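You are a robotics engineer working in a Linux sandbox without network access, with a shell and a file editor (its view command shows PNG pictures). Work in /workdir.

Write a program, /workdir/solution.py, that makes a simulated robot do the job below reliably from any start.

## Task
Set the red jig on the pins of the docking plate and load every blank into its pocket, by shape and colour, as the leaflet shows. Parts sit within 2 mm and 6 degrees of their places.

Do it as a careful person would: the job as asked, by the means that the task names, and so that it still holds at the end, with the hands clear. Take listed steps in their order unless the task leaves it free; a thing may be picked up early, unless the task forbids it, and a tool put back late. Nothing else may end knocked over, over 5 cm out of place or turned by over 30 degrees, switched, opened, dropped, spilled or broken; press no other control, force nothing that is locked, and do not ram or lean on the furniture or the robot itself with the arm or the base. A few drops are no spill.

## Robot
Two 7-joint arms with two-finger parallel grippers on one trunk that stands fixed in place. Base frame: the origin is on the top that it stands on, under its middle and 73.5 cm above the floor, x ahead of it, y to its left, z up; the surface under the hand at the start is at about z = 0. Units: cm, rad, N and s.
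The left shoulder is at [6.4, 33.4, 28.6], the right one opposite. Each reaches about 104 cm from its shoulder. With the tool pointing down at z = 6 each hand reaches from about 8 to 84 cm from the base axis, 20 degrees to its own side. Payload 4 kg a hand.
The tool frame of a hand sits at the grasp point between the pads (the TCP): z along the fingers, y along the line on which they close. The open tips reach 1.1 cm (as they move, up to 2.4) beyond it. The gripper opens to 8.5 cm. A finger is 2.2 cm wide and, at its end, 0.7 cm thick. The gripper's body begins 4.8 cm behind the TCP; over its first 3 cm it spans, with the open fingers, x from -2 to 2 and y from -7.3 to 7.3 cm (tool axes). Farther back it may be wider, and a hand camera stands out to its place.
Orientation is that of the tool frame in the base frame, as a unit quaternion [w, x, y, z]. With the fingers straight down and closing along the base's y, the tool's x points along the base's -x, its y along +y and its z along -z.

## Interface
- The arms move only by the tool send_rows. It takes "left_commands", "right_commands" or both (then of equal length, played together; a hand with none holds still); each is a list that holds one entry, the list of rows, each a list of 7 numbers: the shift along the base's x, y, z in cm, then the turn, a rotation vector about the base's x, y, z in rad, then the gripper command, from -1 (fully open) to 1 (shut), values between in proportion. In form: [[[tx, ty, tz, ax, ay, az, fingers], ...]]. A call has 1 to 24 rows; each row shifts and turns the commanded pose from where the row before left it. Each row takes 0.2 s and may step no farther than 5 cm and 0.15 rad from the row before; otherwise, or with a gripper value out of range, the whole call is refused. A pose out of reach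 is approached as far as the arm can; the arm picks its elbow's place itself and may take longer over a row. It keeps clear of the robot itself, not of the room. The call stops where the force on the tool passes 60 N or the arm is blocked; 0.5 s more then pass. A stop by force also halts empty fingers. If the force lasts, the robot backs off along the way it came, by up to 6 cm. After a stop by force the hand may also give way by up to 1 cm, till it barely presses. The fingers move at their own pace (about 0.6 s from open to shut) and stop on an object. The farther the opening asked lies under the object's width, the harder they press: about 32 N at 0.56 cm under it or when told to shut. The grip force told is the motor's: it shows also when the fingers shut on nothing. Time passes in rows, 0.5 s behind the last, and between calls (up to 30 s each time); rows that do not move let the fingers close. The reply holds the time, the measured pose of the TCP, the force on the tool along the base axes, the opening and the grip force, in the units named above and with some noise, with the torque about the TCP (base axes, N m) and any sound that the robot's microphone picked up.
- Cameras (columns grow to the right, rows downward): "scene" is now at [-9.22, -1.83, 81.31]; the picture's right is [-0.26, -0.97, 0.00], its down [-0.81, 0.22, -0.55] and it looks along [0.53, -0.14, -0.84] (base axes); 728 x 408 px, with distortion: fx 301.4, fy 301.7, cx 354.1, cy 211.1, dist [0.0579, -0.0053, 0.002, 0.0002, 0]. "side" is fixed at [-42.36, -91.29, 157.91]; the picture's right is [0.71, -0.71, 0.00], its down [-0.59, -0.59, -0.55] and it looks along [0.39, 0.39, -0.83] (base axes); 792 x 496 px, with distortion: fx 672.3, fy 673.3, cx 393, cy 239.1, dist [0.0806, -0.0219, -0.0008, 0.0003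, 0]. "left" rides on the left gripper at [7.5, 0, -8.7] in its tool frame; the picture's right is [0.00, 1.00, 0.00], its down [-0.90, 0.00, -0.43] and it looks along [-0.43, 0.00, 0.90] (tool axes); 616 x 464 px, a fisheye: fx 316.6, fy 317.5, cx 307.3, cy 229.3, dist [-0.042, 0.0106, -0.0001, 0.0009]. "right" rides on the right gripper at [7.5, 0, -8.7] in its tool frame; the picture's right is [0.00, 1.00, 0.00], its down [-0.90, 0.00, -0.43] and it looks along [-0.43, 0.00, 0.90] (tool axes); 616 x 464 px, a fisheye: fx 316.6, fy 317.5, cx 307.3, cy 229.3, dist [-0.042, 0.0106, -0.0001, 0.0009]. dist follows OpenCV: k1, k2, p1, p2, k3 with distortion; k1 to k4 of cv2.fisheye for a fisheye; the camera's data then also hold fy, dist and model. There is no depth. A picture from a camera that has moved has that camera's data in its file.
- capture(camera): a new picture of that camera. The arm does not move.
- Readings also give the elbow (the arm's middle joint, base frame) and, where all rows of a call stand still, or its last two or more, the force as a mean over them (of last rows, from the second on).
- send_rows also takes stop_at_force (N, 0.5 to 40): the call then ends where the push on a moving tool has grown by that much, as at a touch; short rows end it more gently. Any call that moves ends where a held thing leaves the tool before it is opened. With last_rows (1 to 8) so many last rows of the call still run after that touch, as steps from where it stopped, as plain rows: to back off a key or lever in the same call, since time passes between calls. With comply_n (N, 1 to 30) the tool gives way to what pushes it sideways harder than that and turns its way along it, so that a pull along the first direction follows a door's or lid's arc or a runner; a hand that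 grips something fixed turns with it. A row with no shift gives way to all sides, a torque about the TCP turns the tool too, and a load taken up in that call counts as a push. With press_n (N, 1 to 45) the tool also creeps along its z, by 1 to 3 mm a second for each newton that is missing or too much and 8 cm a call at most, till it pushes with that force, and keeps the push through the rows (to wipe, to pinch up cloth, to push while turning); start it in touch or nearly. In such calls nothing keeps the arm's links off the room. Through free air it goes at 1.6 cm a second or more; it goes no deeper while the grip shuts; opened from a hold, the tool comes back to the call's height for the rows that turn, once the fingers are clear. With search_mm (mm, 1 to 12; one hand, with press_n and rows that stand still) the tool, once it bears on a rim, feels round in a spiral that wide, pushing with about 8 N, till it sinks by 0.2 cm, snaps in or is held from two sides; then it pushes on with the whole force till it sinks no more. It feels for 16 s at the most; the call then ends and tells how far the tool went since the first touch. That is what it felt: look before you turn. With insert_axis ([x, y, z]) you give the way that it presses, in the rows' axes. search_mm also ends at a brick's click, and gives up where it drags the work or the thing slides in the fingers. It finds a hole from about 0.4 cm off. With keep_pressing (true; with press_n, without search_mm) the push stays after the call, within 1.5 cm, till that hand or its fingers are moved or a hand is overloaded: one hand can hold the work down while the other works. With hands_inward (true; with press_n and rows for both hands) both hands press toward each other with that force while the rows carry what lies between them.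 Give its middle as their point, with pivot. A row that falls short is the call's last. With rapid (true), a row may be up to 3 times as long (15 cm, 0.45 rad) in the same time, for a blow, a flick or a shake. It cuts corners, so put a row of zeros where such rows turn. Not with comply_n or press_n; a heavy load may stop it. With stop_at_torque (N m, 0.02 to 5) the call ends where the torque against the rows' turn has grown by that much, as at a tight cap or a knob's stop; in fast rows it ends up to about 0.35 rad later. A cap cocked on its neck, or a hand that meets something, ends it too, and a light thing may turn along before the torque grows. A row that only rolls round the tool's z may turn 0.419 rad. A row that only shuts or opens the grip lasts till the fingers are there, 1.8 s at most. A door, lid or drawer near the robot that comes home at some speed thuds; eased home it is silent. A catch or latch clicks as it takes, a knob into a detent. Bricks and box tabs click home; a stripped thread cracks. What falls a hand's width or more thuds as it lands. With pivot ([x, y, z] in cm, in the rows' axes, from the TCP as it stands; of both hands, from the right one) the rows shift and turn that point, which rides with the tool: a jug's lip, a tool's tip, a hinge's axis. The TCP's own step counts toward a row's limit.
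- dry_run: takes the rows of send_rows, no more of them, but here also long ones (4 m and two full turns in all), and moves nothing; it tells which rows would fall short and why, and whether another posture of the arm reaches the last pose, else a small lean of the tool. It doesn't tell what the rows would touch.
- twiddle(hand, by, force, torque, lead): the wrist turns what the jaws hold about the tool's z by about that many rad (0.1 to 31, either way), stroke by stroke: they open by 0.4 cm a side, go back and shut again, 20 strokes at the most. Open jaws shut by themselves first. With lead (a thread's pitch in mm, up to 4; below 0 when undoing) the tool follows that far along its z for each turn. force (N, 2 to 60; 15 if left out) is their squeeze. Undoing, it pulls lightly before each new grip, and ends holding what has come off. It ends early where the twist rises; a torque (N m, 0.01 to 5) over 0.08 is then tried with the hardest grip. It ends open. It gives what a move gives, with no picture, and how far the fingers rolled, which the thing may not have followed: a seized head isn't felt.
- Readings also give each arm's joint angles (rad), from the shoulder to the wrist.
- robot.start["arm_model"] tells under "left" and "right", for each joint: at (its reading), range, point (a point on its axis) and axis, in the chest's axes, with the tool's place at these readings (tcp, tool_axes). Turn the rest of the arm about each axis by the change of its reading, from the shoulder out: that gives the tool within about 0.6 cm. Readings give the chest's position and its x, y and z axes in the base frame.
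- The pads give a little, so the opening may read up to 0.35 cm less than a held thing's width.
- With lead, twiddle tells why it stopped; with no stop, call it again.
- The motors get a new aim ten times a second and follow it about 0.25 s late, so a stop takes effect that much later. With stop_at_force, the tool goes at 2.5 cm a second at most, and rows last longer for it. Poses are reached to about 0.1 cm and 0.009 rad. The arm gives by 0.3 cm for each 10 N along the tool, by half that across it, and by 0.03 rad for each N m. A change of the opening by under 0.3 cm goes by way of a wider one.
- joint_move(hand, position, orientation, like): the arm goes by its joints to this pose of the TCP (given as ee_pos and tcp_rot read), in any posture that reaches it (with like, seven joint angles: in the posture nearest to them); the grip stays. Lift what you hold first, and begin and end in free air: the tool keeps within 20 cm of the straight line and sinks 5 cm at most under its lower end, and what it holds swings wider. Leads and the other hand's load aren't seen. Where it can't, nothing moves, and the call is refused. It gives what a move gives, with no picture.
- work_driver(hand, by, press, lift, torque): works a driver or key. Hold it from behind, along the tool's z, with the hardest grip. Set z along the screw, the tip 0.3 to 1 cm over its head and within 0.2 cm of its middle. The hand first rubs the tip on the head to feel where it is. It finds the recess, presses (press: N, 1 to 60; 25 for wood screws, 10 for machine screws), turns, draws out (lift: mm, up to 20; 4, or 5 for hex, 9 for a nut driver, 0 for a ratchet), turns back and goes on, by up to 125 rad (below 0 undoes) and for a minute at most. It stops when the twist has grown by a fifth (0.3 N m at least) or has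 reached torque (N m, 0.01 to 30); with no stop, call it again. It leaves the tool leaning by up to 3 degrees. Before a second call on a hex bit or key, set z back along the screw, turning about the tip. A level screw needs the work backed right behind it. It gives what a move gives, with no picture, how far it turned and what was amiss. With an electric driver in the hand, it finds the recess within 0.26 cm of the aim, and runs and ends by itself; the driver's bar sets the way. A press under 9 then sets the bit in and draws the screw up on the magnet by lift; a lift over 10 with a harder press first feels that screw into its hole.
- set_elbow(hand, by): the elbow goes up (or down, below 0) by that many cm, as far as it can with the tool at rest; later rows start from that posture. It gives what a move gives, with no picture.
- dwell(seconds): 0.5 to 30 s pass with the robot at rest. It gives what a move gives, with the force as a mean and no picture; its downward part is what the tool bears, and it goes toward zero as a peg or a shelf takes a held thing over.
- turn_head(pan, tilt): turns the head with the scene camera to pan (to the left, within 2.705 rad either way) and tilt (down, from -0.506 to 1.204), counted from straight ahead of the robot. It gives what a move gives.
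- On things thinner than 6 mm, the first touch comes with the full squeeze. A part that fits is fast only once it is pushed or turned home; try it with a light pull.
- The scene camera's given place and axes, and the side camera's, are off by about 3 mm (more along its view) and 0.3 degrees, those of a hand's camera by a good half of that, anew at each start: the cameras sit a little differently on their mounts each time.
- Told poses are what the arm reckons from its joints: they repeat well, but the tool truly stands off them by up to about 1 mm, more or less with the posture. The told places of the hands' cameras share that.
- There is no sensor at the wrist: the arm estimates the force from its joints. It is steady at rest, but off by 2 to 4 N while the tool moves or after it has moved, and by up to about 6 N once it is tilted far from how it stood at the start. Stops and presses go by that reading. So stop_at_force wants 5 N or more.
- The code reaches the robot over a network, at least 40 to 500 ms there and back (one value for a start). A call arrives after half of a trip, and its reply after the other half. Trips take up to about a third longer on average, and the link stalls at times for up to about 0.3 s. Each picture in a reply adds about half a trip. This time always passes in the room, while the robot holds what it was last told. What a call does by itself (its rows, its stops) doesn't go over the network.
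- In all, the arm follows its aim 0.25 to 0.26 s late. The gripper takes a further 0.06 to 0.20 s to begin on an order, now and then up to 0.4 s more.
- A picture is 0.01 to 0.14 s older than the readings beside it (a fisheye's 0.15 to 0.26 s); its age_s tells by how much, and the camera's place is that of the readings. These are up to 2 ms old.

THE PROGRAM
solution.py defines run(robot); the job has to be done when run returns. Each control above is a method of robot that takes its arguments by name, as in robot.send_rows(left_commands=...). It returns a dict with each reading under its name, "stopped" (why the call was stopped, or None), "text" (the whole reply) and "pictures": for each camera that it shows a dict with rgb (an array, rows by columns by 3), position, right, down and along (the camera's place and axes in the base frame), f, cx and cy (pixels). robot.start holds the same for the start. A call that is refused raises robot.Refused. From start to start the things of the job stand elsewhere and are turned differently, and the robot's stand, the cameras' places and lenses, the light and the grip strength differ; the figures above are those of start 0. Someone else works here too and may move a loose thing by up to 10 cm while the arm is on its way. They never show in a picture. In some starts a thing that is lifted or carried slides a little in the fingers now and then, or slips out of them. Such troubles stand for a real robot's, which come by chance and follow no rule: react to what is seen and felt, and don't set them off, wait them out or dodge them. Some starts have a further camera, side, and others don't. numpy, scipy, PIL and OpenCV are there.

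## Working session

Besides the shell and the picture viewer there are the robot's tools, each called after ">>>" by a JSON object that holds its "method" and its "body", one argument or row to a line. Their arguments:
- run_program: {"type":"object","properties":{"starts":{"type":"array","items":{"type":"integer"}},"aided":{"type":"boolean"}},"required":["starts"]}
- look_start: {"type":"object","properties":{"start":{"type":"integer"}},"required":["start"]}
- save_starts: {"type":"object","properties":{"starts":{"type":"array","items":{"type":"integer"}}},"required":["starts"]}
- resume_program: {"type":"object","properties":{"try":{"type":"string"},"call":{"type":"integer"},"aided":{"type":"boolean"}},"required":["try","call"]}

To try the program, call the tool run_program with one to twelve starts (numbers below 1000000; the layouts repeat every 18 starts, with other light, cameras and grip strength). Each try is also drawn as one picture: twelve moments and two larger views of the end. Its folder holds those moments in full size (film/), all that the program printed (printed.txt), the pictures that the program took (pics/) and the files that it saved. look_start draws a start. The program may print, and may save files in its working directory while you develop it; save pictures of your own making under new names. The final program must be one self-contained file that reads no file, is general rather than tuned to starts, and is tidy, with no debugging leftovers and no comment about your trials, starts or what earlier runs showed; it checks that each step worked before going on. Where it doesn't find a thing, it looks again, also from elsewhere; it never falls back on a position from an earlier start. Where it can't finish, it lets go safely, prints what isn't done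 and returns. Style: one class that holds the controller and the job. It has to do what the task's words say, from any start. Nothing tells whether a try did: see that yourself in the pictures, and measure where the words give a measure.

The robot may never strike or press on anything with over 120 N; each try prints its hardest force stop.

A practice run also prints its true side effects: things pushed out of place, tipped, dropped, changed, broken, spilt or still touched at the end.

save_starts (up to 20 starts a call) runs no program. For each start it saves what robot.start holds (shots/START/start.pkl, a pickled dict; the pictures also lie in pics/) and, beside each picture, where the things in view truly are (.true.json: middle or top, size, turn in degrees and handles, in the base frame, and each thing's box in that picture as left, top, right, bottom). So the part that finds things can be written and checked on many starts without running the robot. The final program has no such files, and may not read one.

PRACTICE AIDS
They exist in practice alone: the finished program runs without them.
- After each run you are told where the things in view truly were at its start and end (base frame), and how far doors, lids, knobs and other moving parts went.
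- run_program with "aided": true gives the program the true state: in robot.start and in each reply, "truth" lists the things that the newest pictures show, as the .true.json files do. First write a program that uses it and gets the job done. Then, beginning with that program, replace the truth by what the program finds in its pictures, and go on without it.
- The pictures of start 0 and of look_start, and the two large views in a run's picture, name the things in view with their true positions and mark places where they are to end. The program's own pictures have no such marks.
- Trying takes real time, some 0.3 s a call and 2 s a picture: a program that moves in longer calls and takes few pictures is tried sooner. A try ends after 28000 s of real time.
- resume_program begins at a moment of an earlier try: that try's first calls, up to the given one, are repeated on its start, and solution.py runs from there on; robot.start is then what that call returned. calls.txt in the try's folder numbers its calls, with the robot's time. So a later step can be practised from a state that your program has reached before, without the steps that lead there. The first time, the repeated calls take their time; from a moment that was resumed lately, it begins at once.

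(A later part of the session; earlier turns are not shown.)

>>> {"method": "run_program", "body": {
  "starts": [7002,7004,7006,7008,7010,7011]
}}

```text
start 7002: the program ran to its end; ended at 825 s after 392 calls; force stops 0; side effects: none; picture: runs/040_start7002/film.png
truly, at the start (base frame, cm): red jig middle [29.3, 18.4, 1.7], turned -66.0 degrees; white name blank middle [44.4, -64.1, 0.7], turned -76.0 degrees; white name blank middle [15.7, -28.2, 0.7], turned -90.0 degrees; white name blank middle [59.8, -39.4, 0.7], turned 38.0 degrees; white name blank middle [34.5, -52.0, 0.7], turned 137.0 degrees; blue hexagon blank middle [51.3, -40.1, 0.7], turned 26.0 degrees; yellow hexagon blank middle [20.8, -65.5, 0.7], turned 95.0 degrees; yellow hexagon blank middle [18.1, -34.2, 0.7], turned -102.0 degrees; blue hexagon blank middle [44.8, -50.8, 0.7], turned 152.0 degrees; gold round blank middle [31.2, -44.1, 0.7], turned 131.0 degrees; black round blank middle [16.5, -42.4, 0.7], turned 142.0 degrees; gold round blank middle [30.1, -31.8, 0.7], turned -87.0 degrees; black round blank middle [26.9, -54.9, 0.7], turned 77.0 degrees; beech shield blank middle [39.2, -42.2, 0.7], turned -21.0 degrees; beech shield blank middle [11.2, -54.7, 0.7], turned -79.0 degrees; beech shield blank middle [32.3, -36.8, 0.7], turned 81.0 degrees
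truly, at the end (base frame, cm): red jig middle [36.0, -14.0, 2.5], turned -90.0 degrees; white name blank middle [44.3, -11.1, 1.9], turned -90.0 degrees; white name blank middle [44.2, -22.7, 1.9], turned 90.0 degrees; white name blank middle [44.3, -17.0, 1.9], turned 90.0 degrees; white name blank middle [44.3, -5.3, 1.9], turned -90.0 degrees; blue hexagon blank middle [39.7, -22.7, 1.9], turned 30.0 degrees; yellow hexagon blank middle [39.6, -11.2, 1.9], turned 150.0 degrees; yellow hexagon blank middle [39.6, -16.9, 1.9], turned 90.0 degrees; blue hexagon blank middle [39.7, -5.3, 1.9], turned 30.0 degrees; gold round blank middle [32.4, -5.3, 1.9], turned -169.0 degrees; black round blank middle [32.4, -22.7, 1.9], turned 172.0 degrees; gold round blank middle [32.5, -16.9, 1.9], turned -60.0 degrees; black round blank middle [32.4, -11.1, 1.9], turned 137.0 degrees; beech shield blank middle [27.8, -5.3, 1.9], turned 90.0 degrees; beech shield blank middle [27.9, -17.0, 1.9], turned -90.0 degrees; beech shield blank middle [27.9, -11.2, 1.9], turned -90.0 degrees
Trying again: the jig piece slipped out of the fingers.
DROP white 13 22
Trying again: the white piece slipped out of the fingers.
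DROP blue 14 22
Trying again: the blue piece slipped out of the fingers.
DROP blue 3 10
Trying again: the blue piece slipped out of the fingers.
DROP yellow 6 23
Trying again: the yellow piece slipped out of the fingers.
DROP beech 16 24
Trying again: the beech piece slipped out of the fingers.
The jig is docked and loaded.
REAL 1573 s, calls 392, cpu 112, mem 190 MB

start 7004: the program ran to its end; ended at 761 s after 380 calls; force stops 0; side effects: none; picture: runs/040_start7004/film.png
truly, at the start (base frame, cm): red jig middle [28.0, 34.8, 1.7], turned -178.0 degrees; white name blank middle [46.3, -40.3, 0.7], turned -100.0 degrees; white name blank middle [21.3, -5.8, 0.7], turned 158.0 degrees; white name blank middle [52.0, -17.8, 0.7], turned -97.0 degrees; white name blank middle [45.9, -29.9, 0.7], turned -115.0 degrees; blue hexagon blank middle [49.4, -9.2, 0.7], turned 137.0 degrees; yellow hexagon blank middle [33.1, -39.5, 0.7], turned 38.0 degrees; yellow hexagon blank middle [18.7, -23.2, 0.7], turned 169.0 degrees; blue hexagon blank middle [63.6, -24.2, 0.7], turned 22.0 degrees; gold round blank middle [28.9, -17.4, 0.7], turned 112.0 degrees; black round blank middle [24.8, -24.0, 0.7], turned -102.0 degrees; gold round blank middle [37.1, -12.7, 0.7], turned 25.0 degrees; black round blank middle [32.6, -25.0, 0.7], turned -55.0 degrees; beech shield blank middle [40.0, -25.7, 0.7], turned -80.0 degrees; beech shield blank middle [15.3, -30.0, 0.7], turned 81.0 degrees; beech shield blank middle [30.7, -11.6, 0.7], turned -39.0 degrees
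truly, at the end (base frame, cm): red jig middle [36.0, 6.0, 2.5], turned -90.0 degrees; white name blank middle [44.2, -2.7, 1.9], turned 90.0 degrees; white name blank middle [44.2, 3.1, 1.9], turned 90.0 degrees; white name blank middle [44.2, 8.9, 1.9], turned -90.0 degrees; white name blank middle [44.2, 14.7, 1.9], turned -90.0 degrees; blue hexagon blank middle [39.6, -2.8, 1.9], turned 90.0 degrees; yellow hexagon blank middle [39.6, 8.8, 1.9], turned 90.0 degrees; yellow hexagon blank middle [39.6, 3.1, 1.9], turned -90.0 degrees; blue hexagon blank middle [39.6, 14.7, 1.9], turned 90.0 degrees; gold round blank middle [32.4, 3.1, 1.9], turned 142.0 degrees; black round blank middle [32.4, -2.8, 1.9], turned -58.0 degrees; gold round blank middle [32.4, 14.6, 1.9], turned 55.0 degrees; black round blank middle [32.4, 8.9, 1.9], turned -25.0 degrees; beech shield blank middle [27.8, 14.7, 1.9], turned 90.0 degrees; beech shield blank middle [27.8, 3.0, 1.9], turned -90.0 degrees; beech shield blank middle [27.7, 8.7, 1.9], turned -90.0 degrees
DROP white 5 24
Trying again: the white piece slipped out of the fingers.
Trying again: the white piece slipped out of the fingers.
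DROP blue 7 19
Trying again: the blue piece slipped out of the fingers.
DROP black 4 12
Trying again: the black piece slipped out of the fingers.
DROP beech 16 24
Trying again: the beech piece slipped out of the fingers.
The jig is docked and loaded.
REAL 1493 s, calls 380, cpu 119, mem 184 MB

start 7006: the program ran to its end; ended at 1000 s after 416 calls; force stops 0; side effects: none; picture: runs/040_start7006/film.png
truly, at the start (base frame, cm): red jig middle [29.7, 41.4, 1.7], turned 73.0 degrees; white name blank middle [46.8, -33.0, 0.7], turned 96.0 degrees; white name blank middle [13.2, 6.1, 0.7], turned -55.0 degrees; white name blank middle [36.0, -5.4, 0.7], turned -46.0 degrees; white name blank middle [27.6, -17.7, 0.7], turned -45.0 degrees; blue hexagon blank middle [50.8, -10.3, 0.7], turned 73.0 degrees; yellow hexagon blank middle [36.9, -29.9, 0.7], turned 169.0 degrees; yellow hexagon blank middle [23.2, -4.9, 0.7], turned -177.0 degrees; blue hexagon blank middle [49.2, -22.3, 0.7], turned 13.0 degrees; gold round blank middle [30.4, -12.4, 0.7], turned -88.0 degrees; black round blank middle [13.9, -8.9, 0.7], turned 115.0 degrees; gold round blank middle [14.9, -2.2, 0.7], turned 124.0 degrees; black round blank middle [36.3, -23.4, 0.7], turned 165.0 degrees; beech shield blank middle [40.2, -16.9, 0.7], turned -146.0 degrees; beech shield blank middle [18.5, -30.4, 0.7], turned 18.0 degrees; beech shield blank middle [50.1, -1.2, 0.7], turned 55.0 degrees
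truly, at the end (base frame, cm): red jig middle [36.0, 11.0, 2.5], turned -90.0 degrees; white name blank middle [44.2, 13.9, 1.9], turned -90.0 degrees; white name blank middle [44.2, 19.7, 1.9], turned -90.0 degrees; white name blank middle [44.1, 2.3, 1.9], turned 90.0 degrees; white name blank middle [44.2, 8.1, 1.9], turned 90.0 degrees; blue hexagon blank middle [39.6, 19.7, 1.9], turned 90.0 degrees; yellow hexagon blank middle [39.6, 13.9, 1.9], turned 150.0 degrees; yellow hexagon blank middle [39.6, 8.1, 1.9], turned 90.0 degrees; blue hexagon blank middle [39.6, 2.3, 1.9], turned -90.0 degrees; gold round blank middle [32.4, 8.1, 1.9], turned -59.0 degrees; black round blank middle [32.4, 2.4, 1.9], turned 85.0 degrees; gold round blank middle [32.4, 19.7, 1.9], turned 123.0 degrees; black round blank middle [32.4, 14.0, 1.9], turned -83.0 degrees; beech shield blank middle [27.9, 19.8, 1.9], turned 90.0 degrees; beech shield blank middle [27.8, 8.0, 1.9], turned -90.0 degrees; beech shield blank middle [27.8, 13.9, 1.9], turned -90.0 degrees
DROP white 11 21
Trying again: the white piece slipped out of the fingers.
DROP white 2 14
Trying again: the white piece slipped out of the fingers.
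DROP white 2 10
Trying again: the white piece slipped out of the fingers.
DROP blue 10 21
Trying again: the blue piece slipped out of the fingers.
DROP blue 5 16
Trying again: the blue piece slipped out of the fingers.
DROP yellow 8 21
Trying again: the yellow piece slipped out of the fingers.
DROP black 10 18
Trying again: the black piece slipped out of the fingers.
The jig is docked and loaded.
REAL 1736 s, calls 416, cpu 112, mem 202 MB

start 7008: the program ran to its end; ended at 966 s after 517 calls; force stops 0; side effects: none; picture: runs/040_start7008/film.png
truly, at the start (base frame, cm): red jig middle [37.9, 37.3, 1.7], turned 77.0 degrees; white name blank middle [47.4, -38.2, 0.7], turned 46.0 degrees; white name blank middle [20.1, -7.2, 0.7], turned 164.0 degrees; white name blank middle [34.3, -21.9, 0.7], turned 79.0 degrees; white name blank middle [34.7, -28.6, 0.7], turned -87.0 degrees; blue hexagon blank middle [44.3, -10.4, 0.7], turned 35.0 degrees; yellow hexagon blank middle [37.2, -34.2, 0.7], turned 145.0 degrees; yellow hexagon blank middle [32.2, -9.8, 0.7], turned -74.0 degrees; blue hexagon blank middle [45.4, -28.7, 0.7], turned -5.0 degrees; gold round blank middle [27.2, -28.2, 0.7], turned -30.0 degrees; black round blank middle [5.5, -19.3, 0.7], turned -108.0 degrees; gold round blank middle [18.5, 0.1, 0.7], turned -133.0 degrees; black round blank middle [29.1, -33.3, 0.7], turned 9.0 degrees; beech shield blank middle [41.4, -22.7, 0.7], turned -123.0 degrees; beech shield blank middle [23.0, -40.9, 0.7], turned -20.0 degrees; beech shield blank middle [28.8, -18.7, 0.7], turned 132.0 degrees
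truly, at the end (base frame, cm): red jig middle [36.0, 6.0, 2.5], turned -90.0 degrees; white name blank middle [44.2, 3.2, 1.9], turned 90.0 degrees; white name blank middle [44.1, 9.0, 1.9], turned -90.0 degrees; white name blank middle [44.2, 14.7, 1.9], turned -90.0 degrees; white name blank middle [44.2, -2.7, 1.9], turned 90.0 degrees; blue hexagon blank middle [39.6, 14.7, 1.9], turned 90.0 degrees; yellow hexagon blank middle [39.5, 8.9, 1.9], turned 150.0 degrees; yellow hexagon blank middle [39.6, 3.1, 1.9], turned -30.0 degrees; blue hexagon blank middle [39.6, -2.7, 1.9], turned 31.0 degrees; gold round blank middle [32.4, 3.1, 1.9], turned 0.0 degrees; black round blank middle [32.4, -2.7, 1.9], turned 162.0 degrees; gold round blank middle [32.4, 14.7, 1.9], turned -135.0 degrees; black round blank middle [32.4, 9.0, 1.9], turned 66.0 degrees; beech shield blank middle [27.8, 8.8, 1.9], turned -90.0 degrees; beech shield blank middle [27.8, 3.0, 1.9], turned -90.0 degrees; beech shield blank middle [27.8, 14.8, 1.9], turned 90.0 degrees
Trying again: the grip on the white piece missed.
DROP white 4 18
Trying again: the white piece slipped out of the fingers.
Trying again: the grip on the white piece missed.
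Trying again: the grip on the white piece missed.
Trying again: the grip on the white piece missed.
Trying again: the grip on the white piece missed.
Trying again: the grip on the white piece missed.
Trying again: the grip on the white piece missed.
Trying again: the grip on the white piece missed.
Trying again: the grip on the white piece missed.
Trying again: the grip on the white piece missed.
Trying again: the grip on the white piece missed.
Trying again: the grip on the white piece missed.
Trying again: the grip on the white piece missed.
DROP white 19 24
Trying again: the white piece slipped out of the fingers.
DROP blue 8 15
Trying again: the blue piece slipped out of the fingers.
DROP blue 2 9
Trying again: the blue piece slipped out of the fingers.
DROP blue 6 14
Trying again: the blue piece slipped out of the fingers.
Trying again: the gold piece slipped out of the fingers.
DROP beech 11 16
Trying again: the beech piece slipped out of the fingers.
The jig is docked and loaded.
REAL 1930 s, calls 517, cpu 133, mem 185 MB

start 7010: the program ran to its end; ended at 1314 s after 711 calls; force stops 0; side effects: none; picture: runs/040_start7010/film.png
truly, at the start (base frame, cm): red jig middle [40.1, 47.0, 1.7], turned -88.0 degrees; white name blank middle [34.5, -25.1, 0.7], turned -45.0 degrees; white name blank middle [28.2, -13.8, 0.7], turned 42.0 degrees; white name blank middle [50.7, -16.5, 0.7], turned 120.0 degrees; white name blank middle [45.5, -26.7, 0.7], turned -8.0 degrees; blue hexagon blank middle [51.1, 3.4, 0.7], turned 23.0 degrees; yellow hexagon blank middle [37.4, -33.9, 0.7], turned -135.0 degrees; yellow hexagon blank middle [21.5, -20.9, 0.7], turned 36.0 degrees; blue hexagon blank middle [44.4, -20.6, 0.7], turned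 -112.0 degrees; gold round blank middle [28.7, -20.4, 0.7], turned -71.0 degrees; black round blank middle [14.9, -14.0, 0.7], turned 88.0 degrees; gold round blank middle [27.3, -8.0, 0.7], turned -87.0 degrees; black round blank middle [34.5, -17.2, 0.7], turned 168.0 degrees; beech shield blank middle [34.0, -7.8, 0.7], turned 20.0 degrees; beech shield blank middle [14.7, -37.4, 0.7], turned -92.0 degrees; beech shield blank middle [40.8, -9.4, 0.7], turned -67.0 degrees
truly, at the end (base frame, cm): red jig middle [36.0, 11.0, 2.5], turned -90.0 degrees; white name blank middle [44.2, 19.7, 1.9], turned -91.0 degrees; white name blank middle [44.2, 13.9, 1.9], turned -90.0 degrees; white name blank middle [44.2, 8.1, 1.9], turned 90.0 degrees; white name blank middle [44.2, 2.3, 1.9], turned 90.0 degrees; blue hexagon blank middle [39.7, 19.7, 1.9], turned 30.0 degrees; yellow hexagon blank middle [39.7, 13.9, 1.9], turned 90.0 degrees; yellow hexagon blank middle [39.6, 8.1, 1.9], turned 90.0 degrees; blue hexagon blank middle [39.6, 2.3, 1.9], turned -90.0 degrees; gold round blank middle [32.4, 8.1, 1.9], turned -42.0 degrees; black round blank middle [32.4, 2.3, 1.9], turned 71.0 degrees; gold round blank middle [32.5, 19.7, 1.9], turned -87.0 degrees; black round blank middle [32.4, 13.9, 1.9], turned -150.0 degrees; beech shield blank middle [27.9, 19.8, 1.9], turned 90.0 degrees; beech shield blank middle [27.8, 8.1, 1.9], turned -90.0 degrees; beech shield blank middle [27.8, 13.8, 1.9], turned -90.0 degrees
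DROP white 5 23
Trying again: the white piece slipped out of the fingers.
DROP blue 7 20
Trying again: the blue piece slipped out of the fingers.
DROP blue 4 15
Trying again: the blue piece slipped out of the fingers.
DROP yellow 14 22
Trying again: the yellow piece slipped out of the fingers.
DROP yellow 13 24
Trying again: the yellow piece slipped out of the fingers.
DROP yellow 6 17
Trying again: the yellow piece slipped out of the fingers.
Trying again: the grip on the yellow piece missed.
Trying again: the grip on the yellow piece missed.
DROP yellow 5 14
Trying again: the yellow piece slipped out of the fingers.
DROP blue 9 21
Trying again: the blue piece slipped out of the fingers.
DROP black 6 15
Trying again: the black piece slipped out of the fingers.
DROP black 4 12
Trying again: the black piece slipped out of the fingers.
DROP black 4 10
Trying again: the black piece slipped out of the fingers.
DROP beech 6 16
Trying again: the beech piece slipped out of the fingers.
DROP beech 9 15
Trying again: the beech piece slipped out of the fingers.
The jig is docked and loaded.
REAL 2356 s, calls 711, cpu 213, mem 202 MB

start 7011: the program ran to its end; ended at 941 s after 438 calls; force stops 0; side effects: none; picture: runs/040_start7011/film.png
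truly, at the start (base frame, cm): red jig middle [24.0, 8.8, 1.7], turned -62.0 degrees; white name blank middle [31.3, -71.8, 0.7], turned -97.0 degrees; white name blank middle [0.6, -40.7, 0.7], turned -59.0 degrees; white name blank middle [39.2, -46.6, 0.7], turned -87.0 degrees; white name blank middle [29.1, -62.2, 0.7], turned -142.0 degrees; blue hexagon blank middle [33.5, -43.6, 0.7], turned -82.0 degrees; yellow hexagon blank middle [3.1, -66.2, 0.7], turned -86.0 degrees; yellow hexagon blank middle [6.4, -53.0, 0.7], turned -37.0 degrees; blue hexagon blank middle [37.0, -60.0, 0.7], turned 132.0 degrees; gold round blank middle [19.5, -55.2, 0.7], turned 160.0 degrees; black round blank middle [13.5, -63.9, 0.7], turned -24.0 degrees; gold round blank middle [12.1, -27.6, 0.7], turned 0.0 degrees; black round blank middle [13.4, -58.4, 0.7], turned -125.0 degrees; beech shield blank middle [16.0, -42.2, 0.7], turned -138.0 degrees; beech shield blank middle [22.5, -71.6, 0.7], turned 83.0 degrees; beech shield blank middle [40.1, -41.4, 0.7], turned 9.0 degrees
truly, at the end (base frame, cm): red jig middle [26.0, -24.0, 2.5], turned -90.0 degrees; white name blank middle [34.3, -26.9, 1.9], turned 89.0 degrees; white name blank middle [34.2, -32.7, 1.9], turned 90.0 degrees; white name blank middle [34.2, -21.1, 1.9], turned -90.0 degrees; white name blank middle [34.2, -15.3, 1.9], turned -90.0 degrees; blue hexagon blank middle [29.7, -15.3, 1.9], turned 30.0 degrees; yellow hexagon blank middle [29.6, -21.1, 1.9], turned 30.0 degrees; yellow hexagon blank middle [29.6, -26.9, 1.9], turned -30.0 degrees; blue hexagon blank middle [29.6, -32.7, 1.9], turned -150.0 degrees; gold round blank middle [22.5, -15.3, 1.9], turned -111.0 degrees; black round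 blank middle [22.5, -21.1, 1.9], turned 65.0 degrees; gold round blank middle [22.4, -26.9, 1.9], turned -1.0 degrees; black round blank middle [22.4, -32.7, 1.9], turned -47.0 degrees; beech shield blank middle [17.8, -27.0, 1.9], turned -89.0 degrees; beech shield blank middle [17.8, -15.2, 1.9], turned 90.0 degrees; beech shield blank middle [17.9, -21.2, 1.9], turned -90.0 degrees
DROP white 18 24
Trying again: the white piece slipped out of the fingers.
DROP yellow 16 23
Trying again: the yellow piece slipped out of the fingers.
DROP black 11 16
Trying again: the black piece slipped out of the fingers.
DROP black 6 16
Trying again: the black piece slipped out of the fingers.
DROP beech 15 24
Trying again: the beech piece slipped out of the fingers.
The jig is docked and loaded.
REAL 1833 s, calls 438, cpu 150, mem 184 MB
```

```bash
cd /workdir && ls && ls runs | tail -20 && cat dev/build.sh && cat dev/z_dev.py
```

```text
dev
pics
runs
shots
solution.py
src
start0
038_start7003
038_start7004
038_start7005
038_start7006
038_start7007
038_start7008
038_start7009
038_start7010
038_start7011
038_start7018
038_start7019
039_start7009
039_start7011
039_start7019
040_start7002
040_start7004
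040_start7006
040_start7008
040_start7010
040_start7011
#!/bin/bash
cd /workdir
cat src/[a-y]_*.py > solution.py
[ "$1" = final ] || cat dev/z_dev.py >> solution.py
python -c "import ast;ast.parse(open('solution.py').read())" && wc -l solution.py


# ======== development wrapper (never in the final program)
import pickle as _pk, time as _tm, sys as _sys, traceback as _tb
np.set_printoptions(precision=2, suppress=True, linewidth=220)
_LIMIT = 20000
_DROP = 0.3
_JIGDROP = 0
_STAND = 0
_SKEW = 0
_AIM = 0
_COCK = 0
_TIGHT = 0
_BLOCK = 0
_fits = []
_fit_edges = fit_edges
def fit_edges(views, edges, pose, *a, **k):
    r = _fit_edges(views, edges, pose, *a, **k); r.first = pose; _fits.append(r); del _fits[:-12]; return r
_held = []
_fit_held = fit_held_blank
def fit_held_blank(view, kind, pose, hand):
    _held[:] = [_fit_held(view, kind, pose, hand), pose]; return _held[0]
def _drop_row(s, j, rows):
    track = np.array(j.readings[j.hand + '_ee_pos']) + np.cumsum(rows, axis=0)[:, :3]
    over = np.flatnonzero(polygon_gap(PLATE, seen_from(j.plate, track)) < -1.0)
    if j.load.kind != 'jig' and len(over) and s.rng.random() < 0.35: return int(np.clip(over[0] - s.rng.integers(0, 2), 2, len(rows) - 4))
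    return max(2, int(s.rng.uniform(0.15, 0.95) * (len(rows) - 3)))
class _Proxy:
    def __init__(s, robot):
        s.r = robot; s.Refused = robot.Refused; s.n = 0; s.job = None; s.truth = robot.start.get('truth'); s.caps = []; s.t0 = _tm.time(); s.dry = 0; s.rng = np.random.default_rng(int(abs(sum(robot.start['right_ee_pos']) * 1000) + np.asarray(robot.start['pictures']['scene']['rgb'])[::7, ::7].sum()))
        s.start = {k: v for k, v in robot.start.items() if k != 'truth'}
    def __getattr__(s, name):
        f = getattr(s.r, name)
        def call(**k):
            if _tm.time() - s.t0 > _LIMIT: raise SystemExit('out of real time')
            j = s.job; h = j.hand
            st = [fr.name for fr in _tb.extract_stack()[:-1] if fr.name not in ('run', 'call', '<module>', 'wrapped', '<listcomp>')][-5:]
            drop = name == 'send_rows' and j.load and j.load.place is not None and 'grip' in st and 'follow' in st and len(k[h + '_commands'][0]) > 8 and s.rng.random() < (_JIGDROP if j.load.kind == 'jig' else _DROP)
            if drop:
                rows = [list(x) for x in k[h + '_commands'][0]]; i = _drop_row(s, j, rows); rows = rows[:i + 4]
                for x in rows[i:]: x[6] = 1 - 2 * (j.load.width + 2.0) / FULL_OPENING
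                f(**{h + '_commands': [rows]}); s.n += 1; print('DROP', j.load.kind, i, len(k[h + '_commands'][0]))
                k = {h + '_commands': [[[0.0] * 6 + rows[-1][6:]]]}
            try: r = f(**k)
            except s.Refused as e: print('   REFUSED', name, str(e)[:300]); raise
            s.n += 1
            if r.get('truth') is not None and name == 'capture': s.truth = r['truth']
            if name == 'capture':
                s.caps.append(dict(n=s.n, cam=k['camera'], stack=st, truth=r.get('truth'), pose=j.pose(), width=j.width(), mount=j.mounts.get(h), plate=j.plate, leaflet=j.leaflet,
                                   jig=j.jig and j.jig.pose.copy(), seated={i: (b.kind, b.pose) for i, b in j.seated.items()}, loose=[(b.kind, b.pose) for b in j.loose],
                                   load=j.load and (j.load.kind, j.load_pose()), astray=j.astray and (j.astray.kind, j.astray.pose), pic={a: b for a, b in r['pictures'][k['camera']].items() if a != 'rgb'}))
                cv2.imwrite('c%04d.png' % s.n, np.asarray(r['pictures'][k['camera']]['rgb'])[:, :, ::-1]); _pk.dump(s.caps, open('caps.pkl', 'wb'))
                print(f'  [{s.n}] capture', k['camera'], '/'.join(st))
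            elif name == 'dry_run':
                if 'fall short' in r['text']: print(f'  [{s.n}] dry', r['text'][:150])
            else:
                j0 = j.readings; j.readings = r; p = j.pose(); j.readings = j0
                rows = k.get(h + '_commands', [[]])[0]
                print(f'  [{s.n}] t{r["time_s"]:.0f}/{_tm.time()-s.t0:.0f} {"/".join(st[-4:])} {name if name != "send_rows" else ""}', h[0], len(rows), np.array2string(p, precision=3), 'w', r[h + '_grip_width'], 'F', r[h + '_contact_force'], 'q', np.array2string(np.array(r[h + '_joint angles']), precision=1), (r['stopped'] or '')[:200], r['text'].split('\n')[0][:200] if 'search_mm' in k else '')
            return {a: b for a, b in r.items() if a != 'truth'}
        return call
def _true(px, kind, pose):
    T = [t for t in (px.truth or []) if t['name'].startswith('red jig' if kind == 'jig' else kind) and ('blank' in t['name'] or kind == 'jig')]
    if not T: return ''
    t = min(T, key=lambda t: np.hypot(*(np.array(t['centre'][:2]) - pose[:2])))
    c = placed([(0, 0, 0.7 if kind == 'jig' else -0.7)], pose)[0]
    return f"TRUE-est {np.array(t['centre']) - c} yaw {np.degrees(wrap(np.radians(t['yaw']) - pose[3], 2 * PI / SHAPES[kind].repeats)):.1f} tilt {t['tilt']}"
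def _stand_up(job, index, rng):
    global grips_of
    kind = POCKETS[index][0]; orig = grips_of; plans = job.plans; target = job.target_of(index)
    holds, widths, costs, alike = orig(kind)
    grips_of = lambda k: (holds, widths, costs + 100 * (np.abs(np.abs(holds[:, 5]) - 0.78) > 0.01) + 100 * (holds[:, 2] < 0.1), alike)
    job.plans = lambda thing, target: [changed(q, place=None, hold=combined(inverse(thing.pose), q.pick)) for q in plans(thing, target) if abs(q.pick[5]) > 0.7]
    try: job.take(kind, target)
    finally: grips_of = orig; del job.plans
    job.load.hold[5] *= -1; job.load.hold[2] = -0.2
    job.set_down(target); b = job.astray
    print('DROP stood', kind, b.pose)
    job.astray = SimpleNamespace(kind=kind, pose=b.pose + pose_of(*rng.uniform(-3, 3, 2), 2))
def _skew(job, index, rng):
    global grips_of
    kind = POCKETS[index][0]; orig = grips_of; target = job.target_of(index)
    holds, widths, costs, alike = orig(kind)
    odd = np.array([w not in (2.6, 2.8, 3.8) for w in widths]) if SHAPES[kind] is not ROUND else np.hypot(holds[:, 0], holds[:, 1]) < 0.2
    w = rng.choice(sorted({x for x, o in zip(widths, odd) if o})); tilt = rng.choice([-0.78, -0.52] if SHAPES[kind] is ROUND else [-0.78, -0.52, 0.0])
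    grips_of = lambda k: (holds, widths, costs + 100 * ~(odd & (np.array(widths) == w)) + 50 * (np.abs(holds[:, 5] - tilt) > 0.01) - 8 * (np.hypot(holds[:, 0], holds[:, 1]) < 0.2) * (rng.random() < 0), alike)
    plans = job.plans; job.plans = lambda thing, target: [q for q in plans(thing, target) if q.place is None]
    try: job.take(kind, target)
    finally: grips_of = orig; del job.plans
    print('DROP skew', kind, w, tilt, job.load.width, job.load.hold)
_trace = trace_blank
_wrong = [1]
def trace_blank(views, kind, near, solids):
    b = _trace(views, kind, near, solids)
    if _STAND and b and kind == 'white' and _wrong and abs(axes_of(b.pose)[2, 2]) < 0.3:
        _wrong.pop(); c = placed([(0, 0, -1.4)], b.pose)[0]; b.pose = pose_of(*c, b.pose[3] + PI, *b.pose[4:]); print('DROP reversed')
    return b
_log = None
_say = print
def print(*a, **k):
    global _log
    if _log is None: _log = open('log.txt', 'w')
    k.pop('file', None); _say(*a, file=_log, **k); _log.flush()
    if a and str(a[0]).startswith(('Trying', 'Giving', 'Stopping', 'While', 'Not done', 'The ', 'REAL', 'DROP', 'Traceback')): _say(*a)
def run(robot):
    px = _Proxy(robot); job = JigLoader(px); px.job = job
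    def hook(name, after):
        f = getattr(job, name)
        def wrapped(*a, **k):
            r = None
            try:
                r = f(*a, **k); return r
            finally:
                try: after(r, *a)
                except Exception as e: print('   hook error', name, repr(e))
        setattr(job, name, wrapped)
    hook('find_fixtures', lambda r: print('FIXTURES', job.plate, job.leaflet))
    hook('calibrate', lambda r: print('CALIB', job.hand, np.array2string(job.mounts[job.hand], precision=4), np.array2string(job.jig.pose, precision=3), _true(px, 'jig', job.jig.pose)))
    hook('measure_plate', lambda r: print('PLATE', np.array2string(job.plate, precision=3), job.leaflet))
    hook('note_blanks', lambda r, *v: print('MAP', ' '.join(f'{b.kind}({b.pose[0]:.0f},{b.pose[1]:.0f}){b.score:.2f}' for b in job.loose)))
    hook('choose', lambda r, *a: print('PLAN', r and (r.kind, r.hand, round(float(r.cost), 1), r.width, round(r.opening - r.width, 1), r.pick, r.place, _true(px, r.kind, r.thing.pose))))
    def aim(r, i):
        if i is None: print('AIM jig', np.array2string(job.load.hold, precision=3), _true(px, 'jig', job.load_pose()))
        else:
            jig = _fits[-10]; fit = _held[0]; pose = _held[1]
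            print('AIM', i, job.load.kind, 'jig', np.array2string((jig.pose - job.jig.pose)[:4], precision=3), jig.count, '%.2f' % jig.share, 'blank', np.array2string(combined(inverse(pose), fit.pose)[:4], precision=3), fit.count, '%.2f' % fit.share, _true(px, job.load.kind, pose))
    hook('aim', aim)
    hook('lower', lambda r, p, o: print('LOWER %.2f' % r, (job.pose() - p)[:2]))
    hook('sits_in_pocket', lambda r, i, v: print('SEAT', i, POCKETS[i][0], r, '%.2f %d' % (_fits[-1].share, _fits[-1].count), _fits[-1].pose - _fits[-1].first, _true(px, POCKETS[i][0], job.target_of(i))))
    hook('find_astray', lambda r: print('ASTRAY', [(b.kind, b.pose, round(b.score, 2), _true(px, b.kind, b.pose)) for b in job.loose if b.pixel == 0], job.jig.pose))
    aim0 = job.aim; off = set()
    def aim2(index):
        place = aim0(index); job._index = index
        if index not in off and px.rng.random() < _AIM:
            a = px.rng.uniform(0, 2 * PI); d = px.rng.uniform(0.12, 0.28); place = place + pose_of(d * np.cos(a), d * np.sin(a), 0); print('INJ aim', index, '%.2f' % d)
        off.add(index); return place
    job.aim = aim2
    put0 = job.put; cocked = set()
    def put2(i):
        if i is not None and i not in cocked and px.rng.random() < _COCK * (4 if i in (5, 6, 9, 10) else 1):
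            cocked.add(i); place = job.aim(i); a = px.rng.uniform(0, 2 * PI); d = px.rng.uniform(0.42, 0.55)
            job.lower(place + pose_of(d * np.cos(a), d * np.sin(a), 0), 0.95); print('DROP cock', i, job.load.kind, '%.2f' % d); return job.release()
        return put0(i)
    job.put = put2
    if _BLOCK:
        plans1 = job.plans; take1 = job.take
        def take2(kind, target): job._kind = kind; return take1(kind, target)
        job.take = take2
        def plans2(thing, target, tight=False):
            if thing.kind == job._kind != 'jig' and any(b is thing for b in job.loose) and any(b.kind != thing.kind and apart(b.pose, thing.pose)[0] < 6.3 for b in job.loose): return []
            return plans1(thing, target, tight)
        job.plans = plans2
        down0 = job.set_down
        def down2(t): print('DROP aside', job.load.kind, 'for', job._kind); return down0(t)
        job.set_down = down2
    if _TIGHT:
        plans0 = job.plans
        job.plans = lambda thing, target, tight=False: plans0(thing, target, tight or thing.kind != 'jig' and perched(thing))
        check0 = job.check_placed
        def check2(i):
            check0(i)
            if px.rng.random() < 0.2: print('DROP withdraw'); job.withdraw()
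        job.check_placed = check2
    bring = job.bring; stood = set()
    def bring2(index):
        if index is not None and index not in stood and not job.done(index) and not job.load and not job.astray and px.rng.random() < _STAND * (3 if index == 0 else 1):
            try: _stand_up(job, index, px.rng)
            except (RuntimeError, LookupError) as e: print('DROP stand failed', e)
        if index is not None and index not in stood and not job.done(index) and not job.load and not job.astray and px.rng.random() < _SKEW * (2 if index > 11 else 1):
            try: _skew(job, index, px.rng)
            except (RuntimeError, LookupError) as e: print('DROP skew failed', POCKETS[index][0], e)
        stood.add(index); return bring(index)
    job.bring = bring2
    try: job.run()
    except BaseException: print(_tb.format_exc())
    import resource
    print('REAL %.0f s, calls %d, cpu %.0f, mem %.0f MB' % (_tm.time() - px.t0, px.n, _tm.process_time(), resource.getrusage(0).ru_maxrss / 1024))
```

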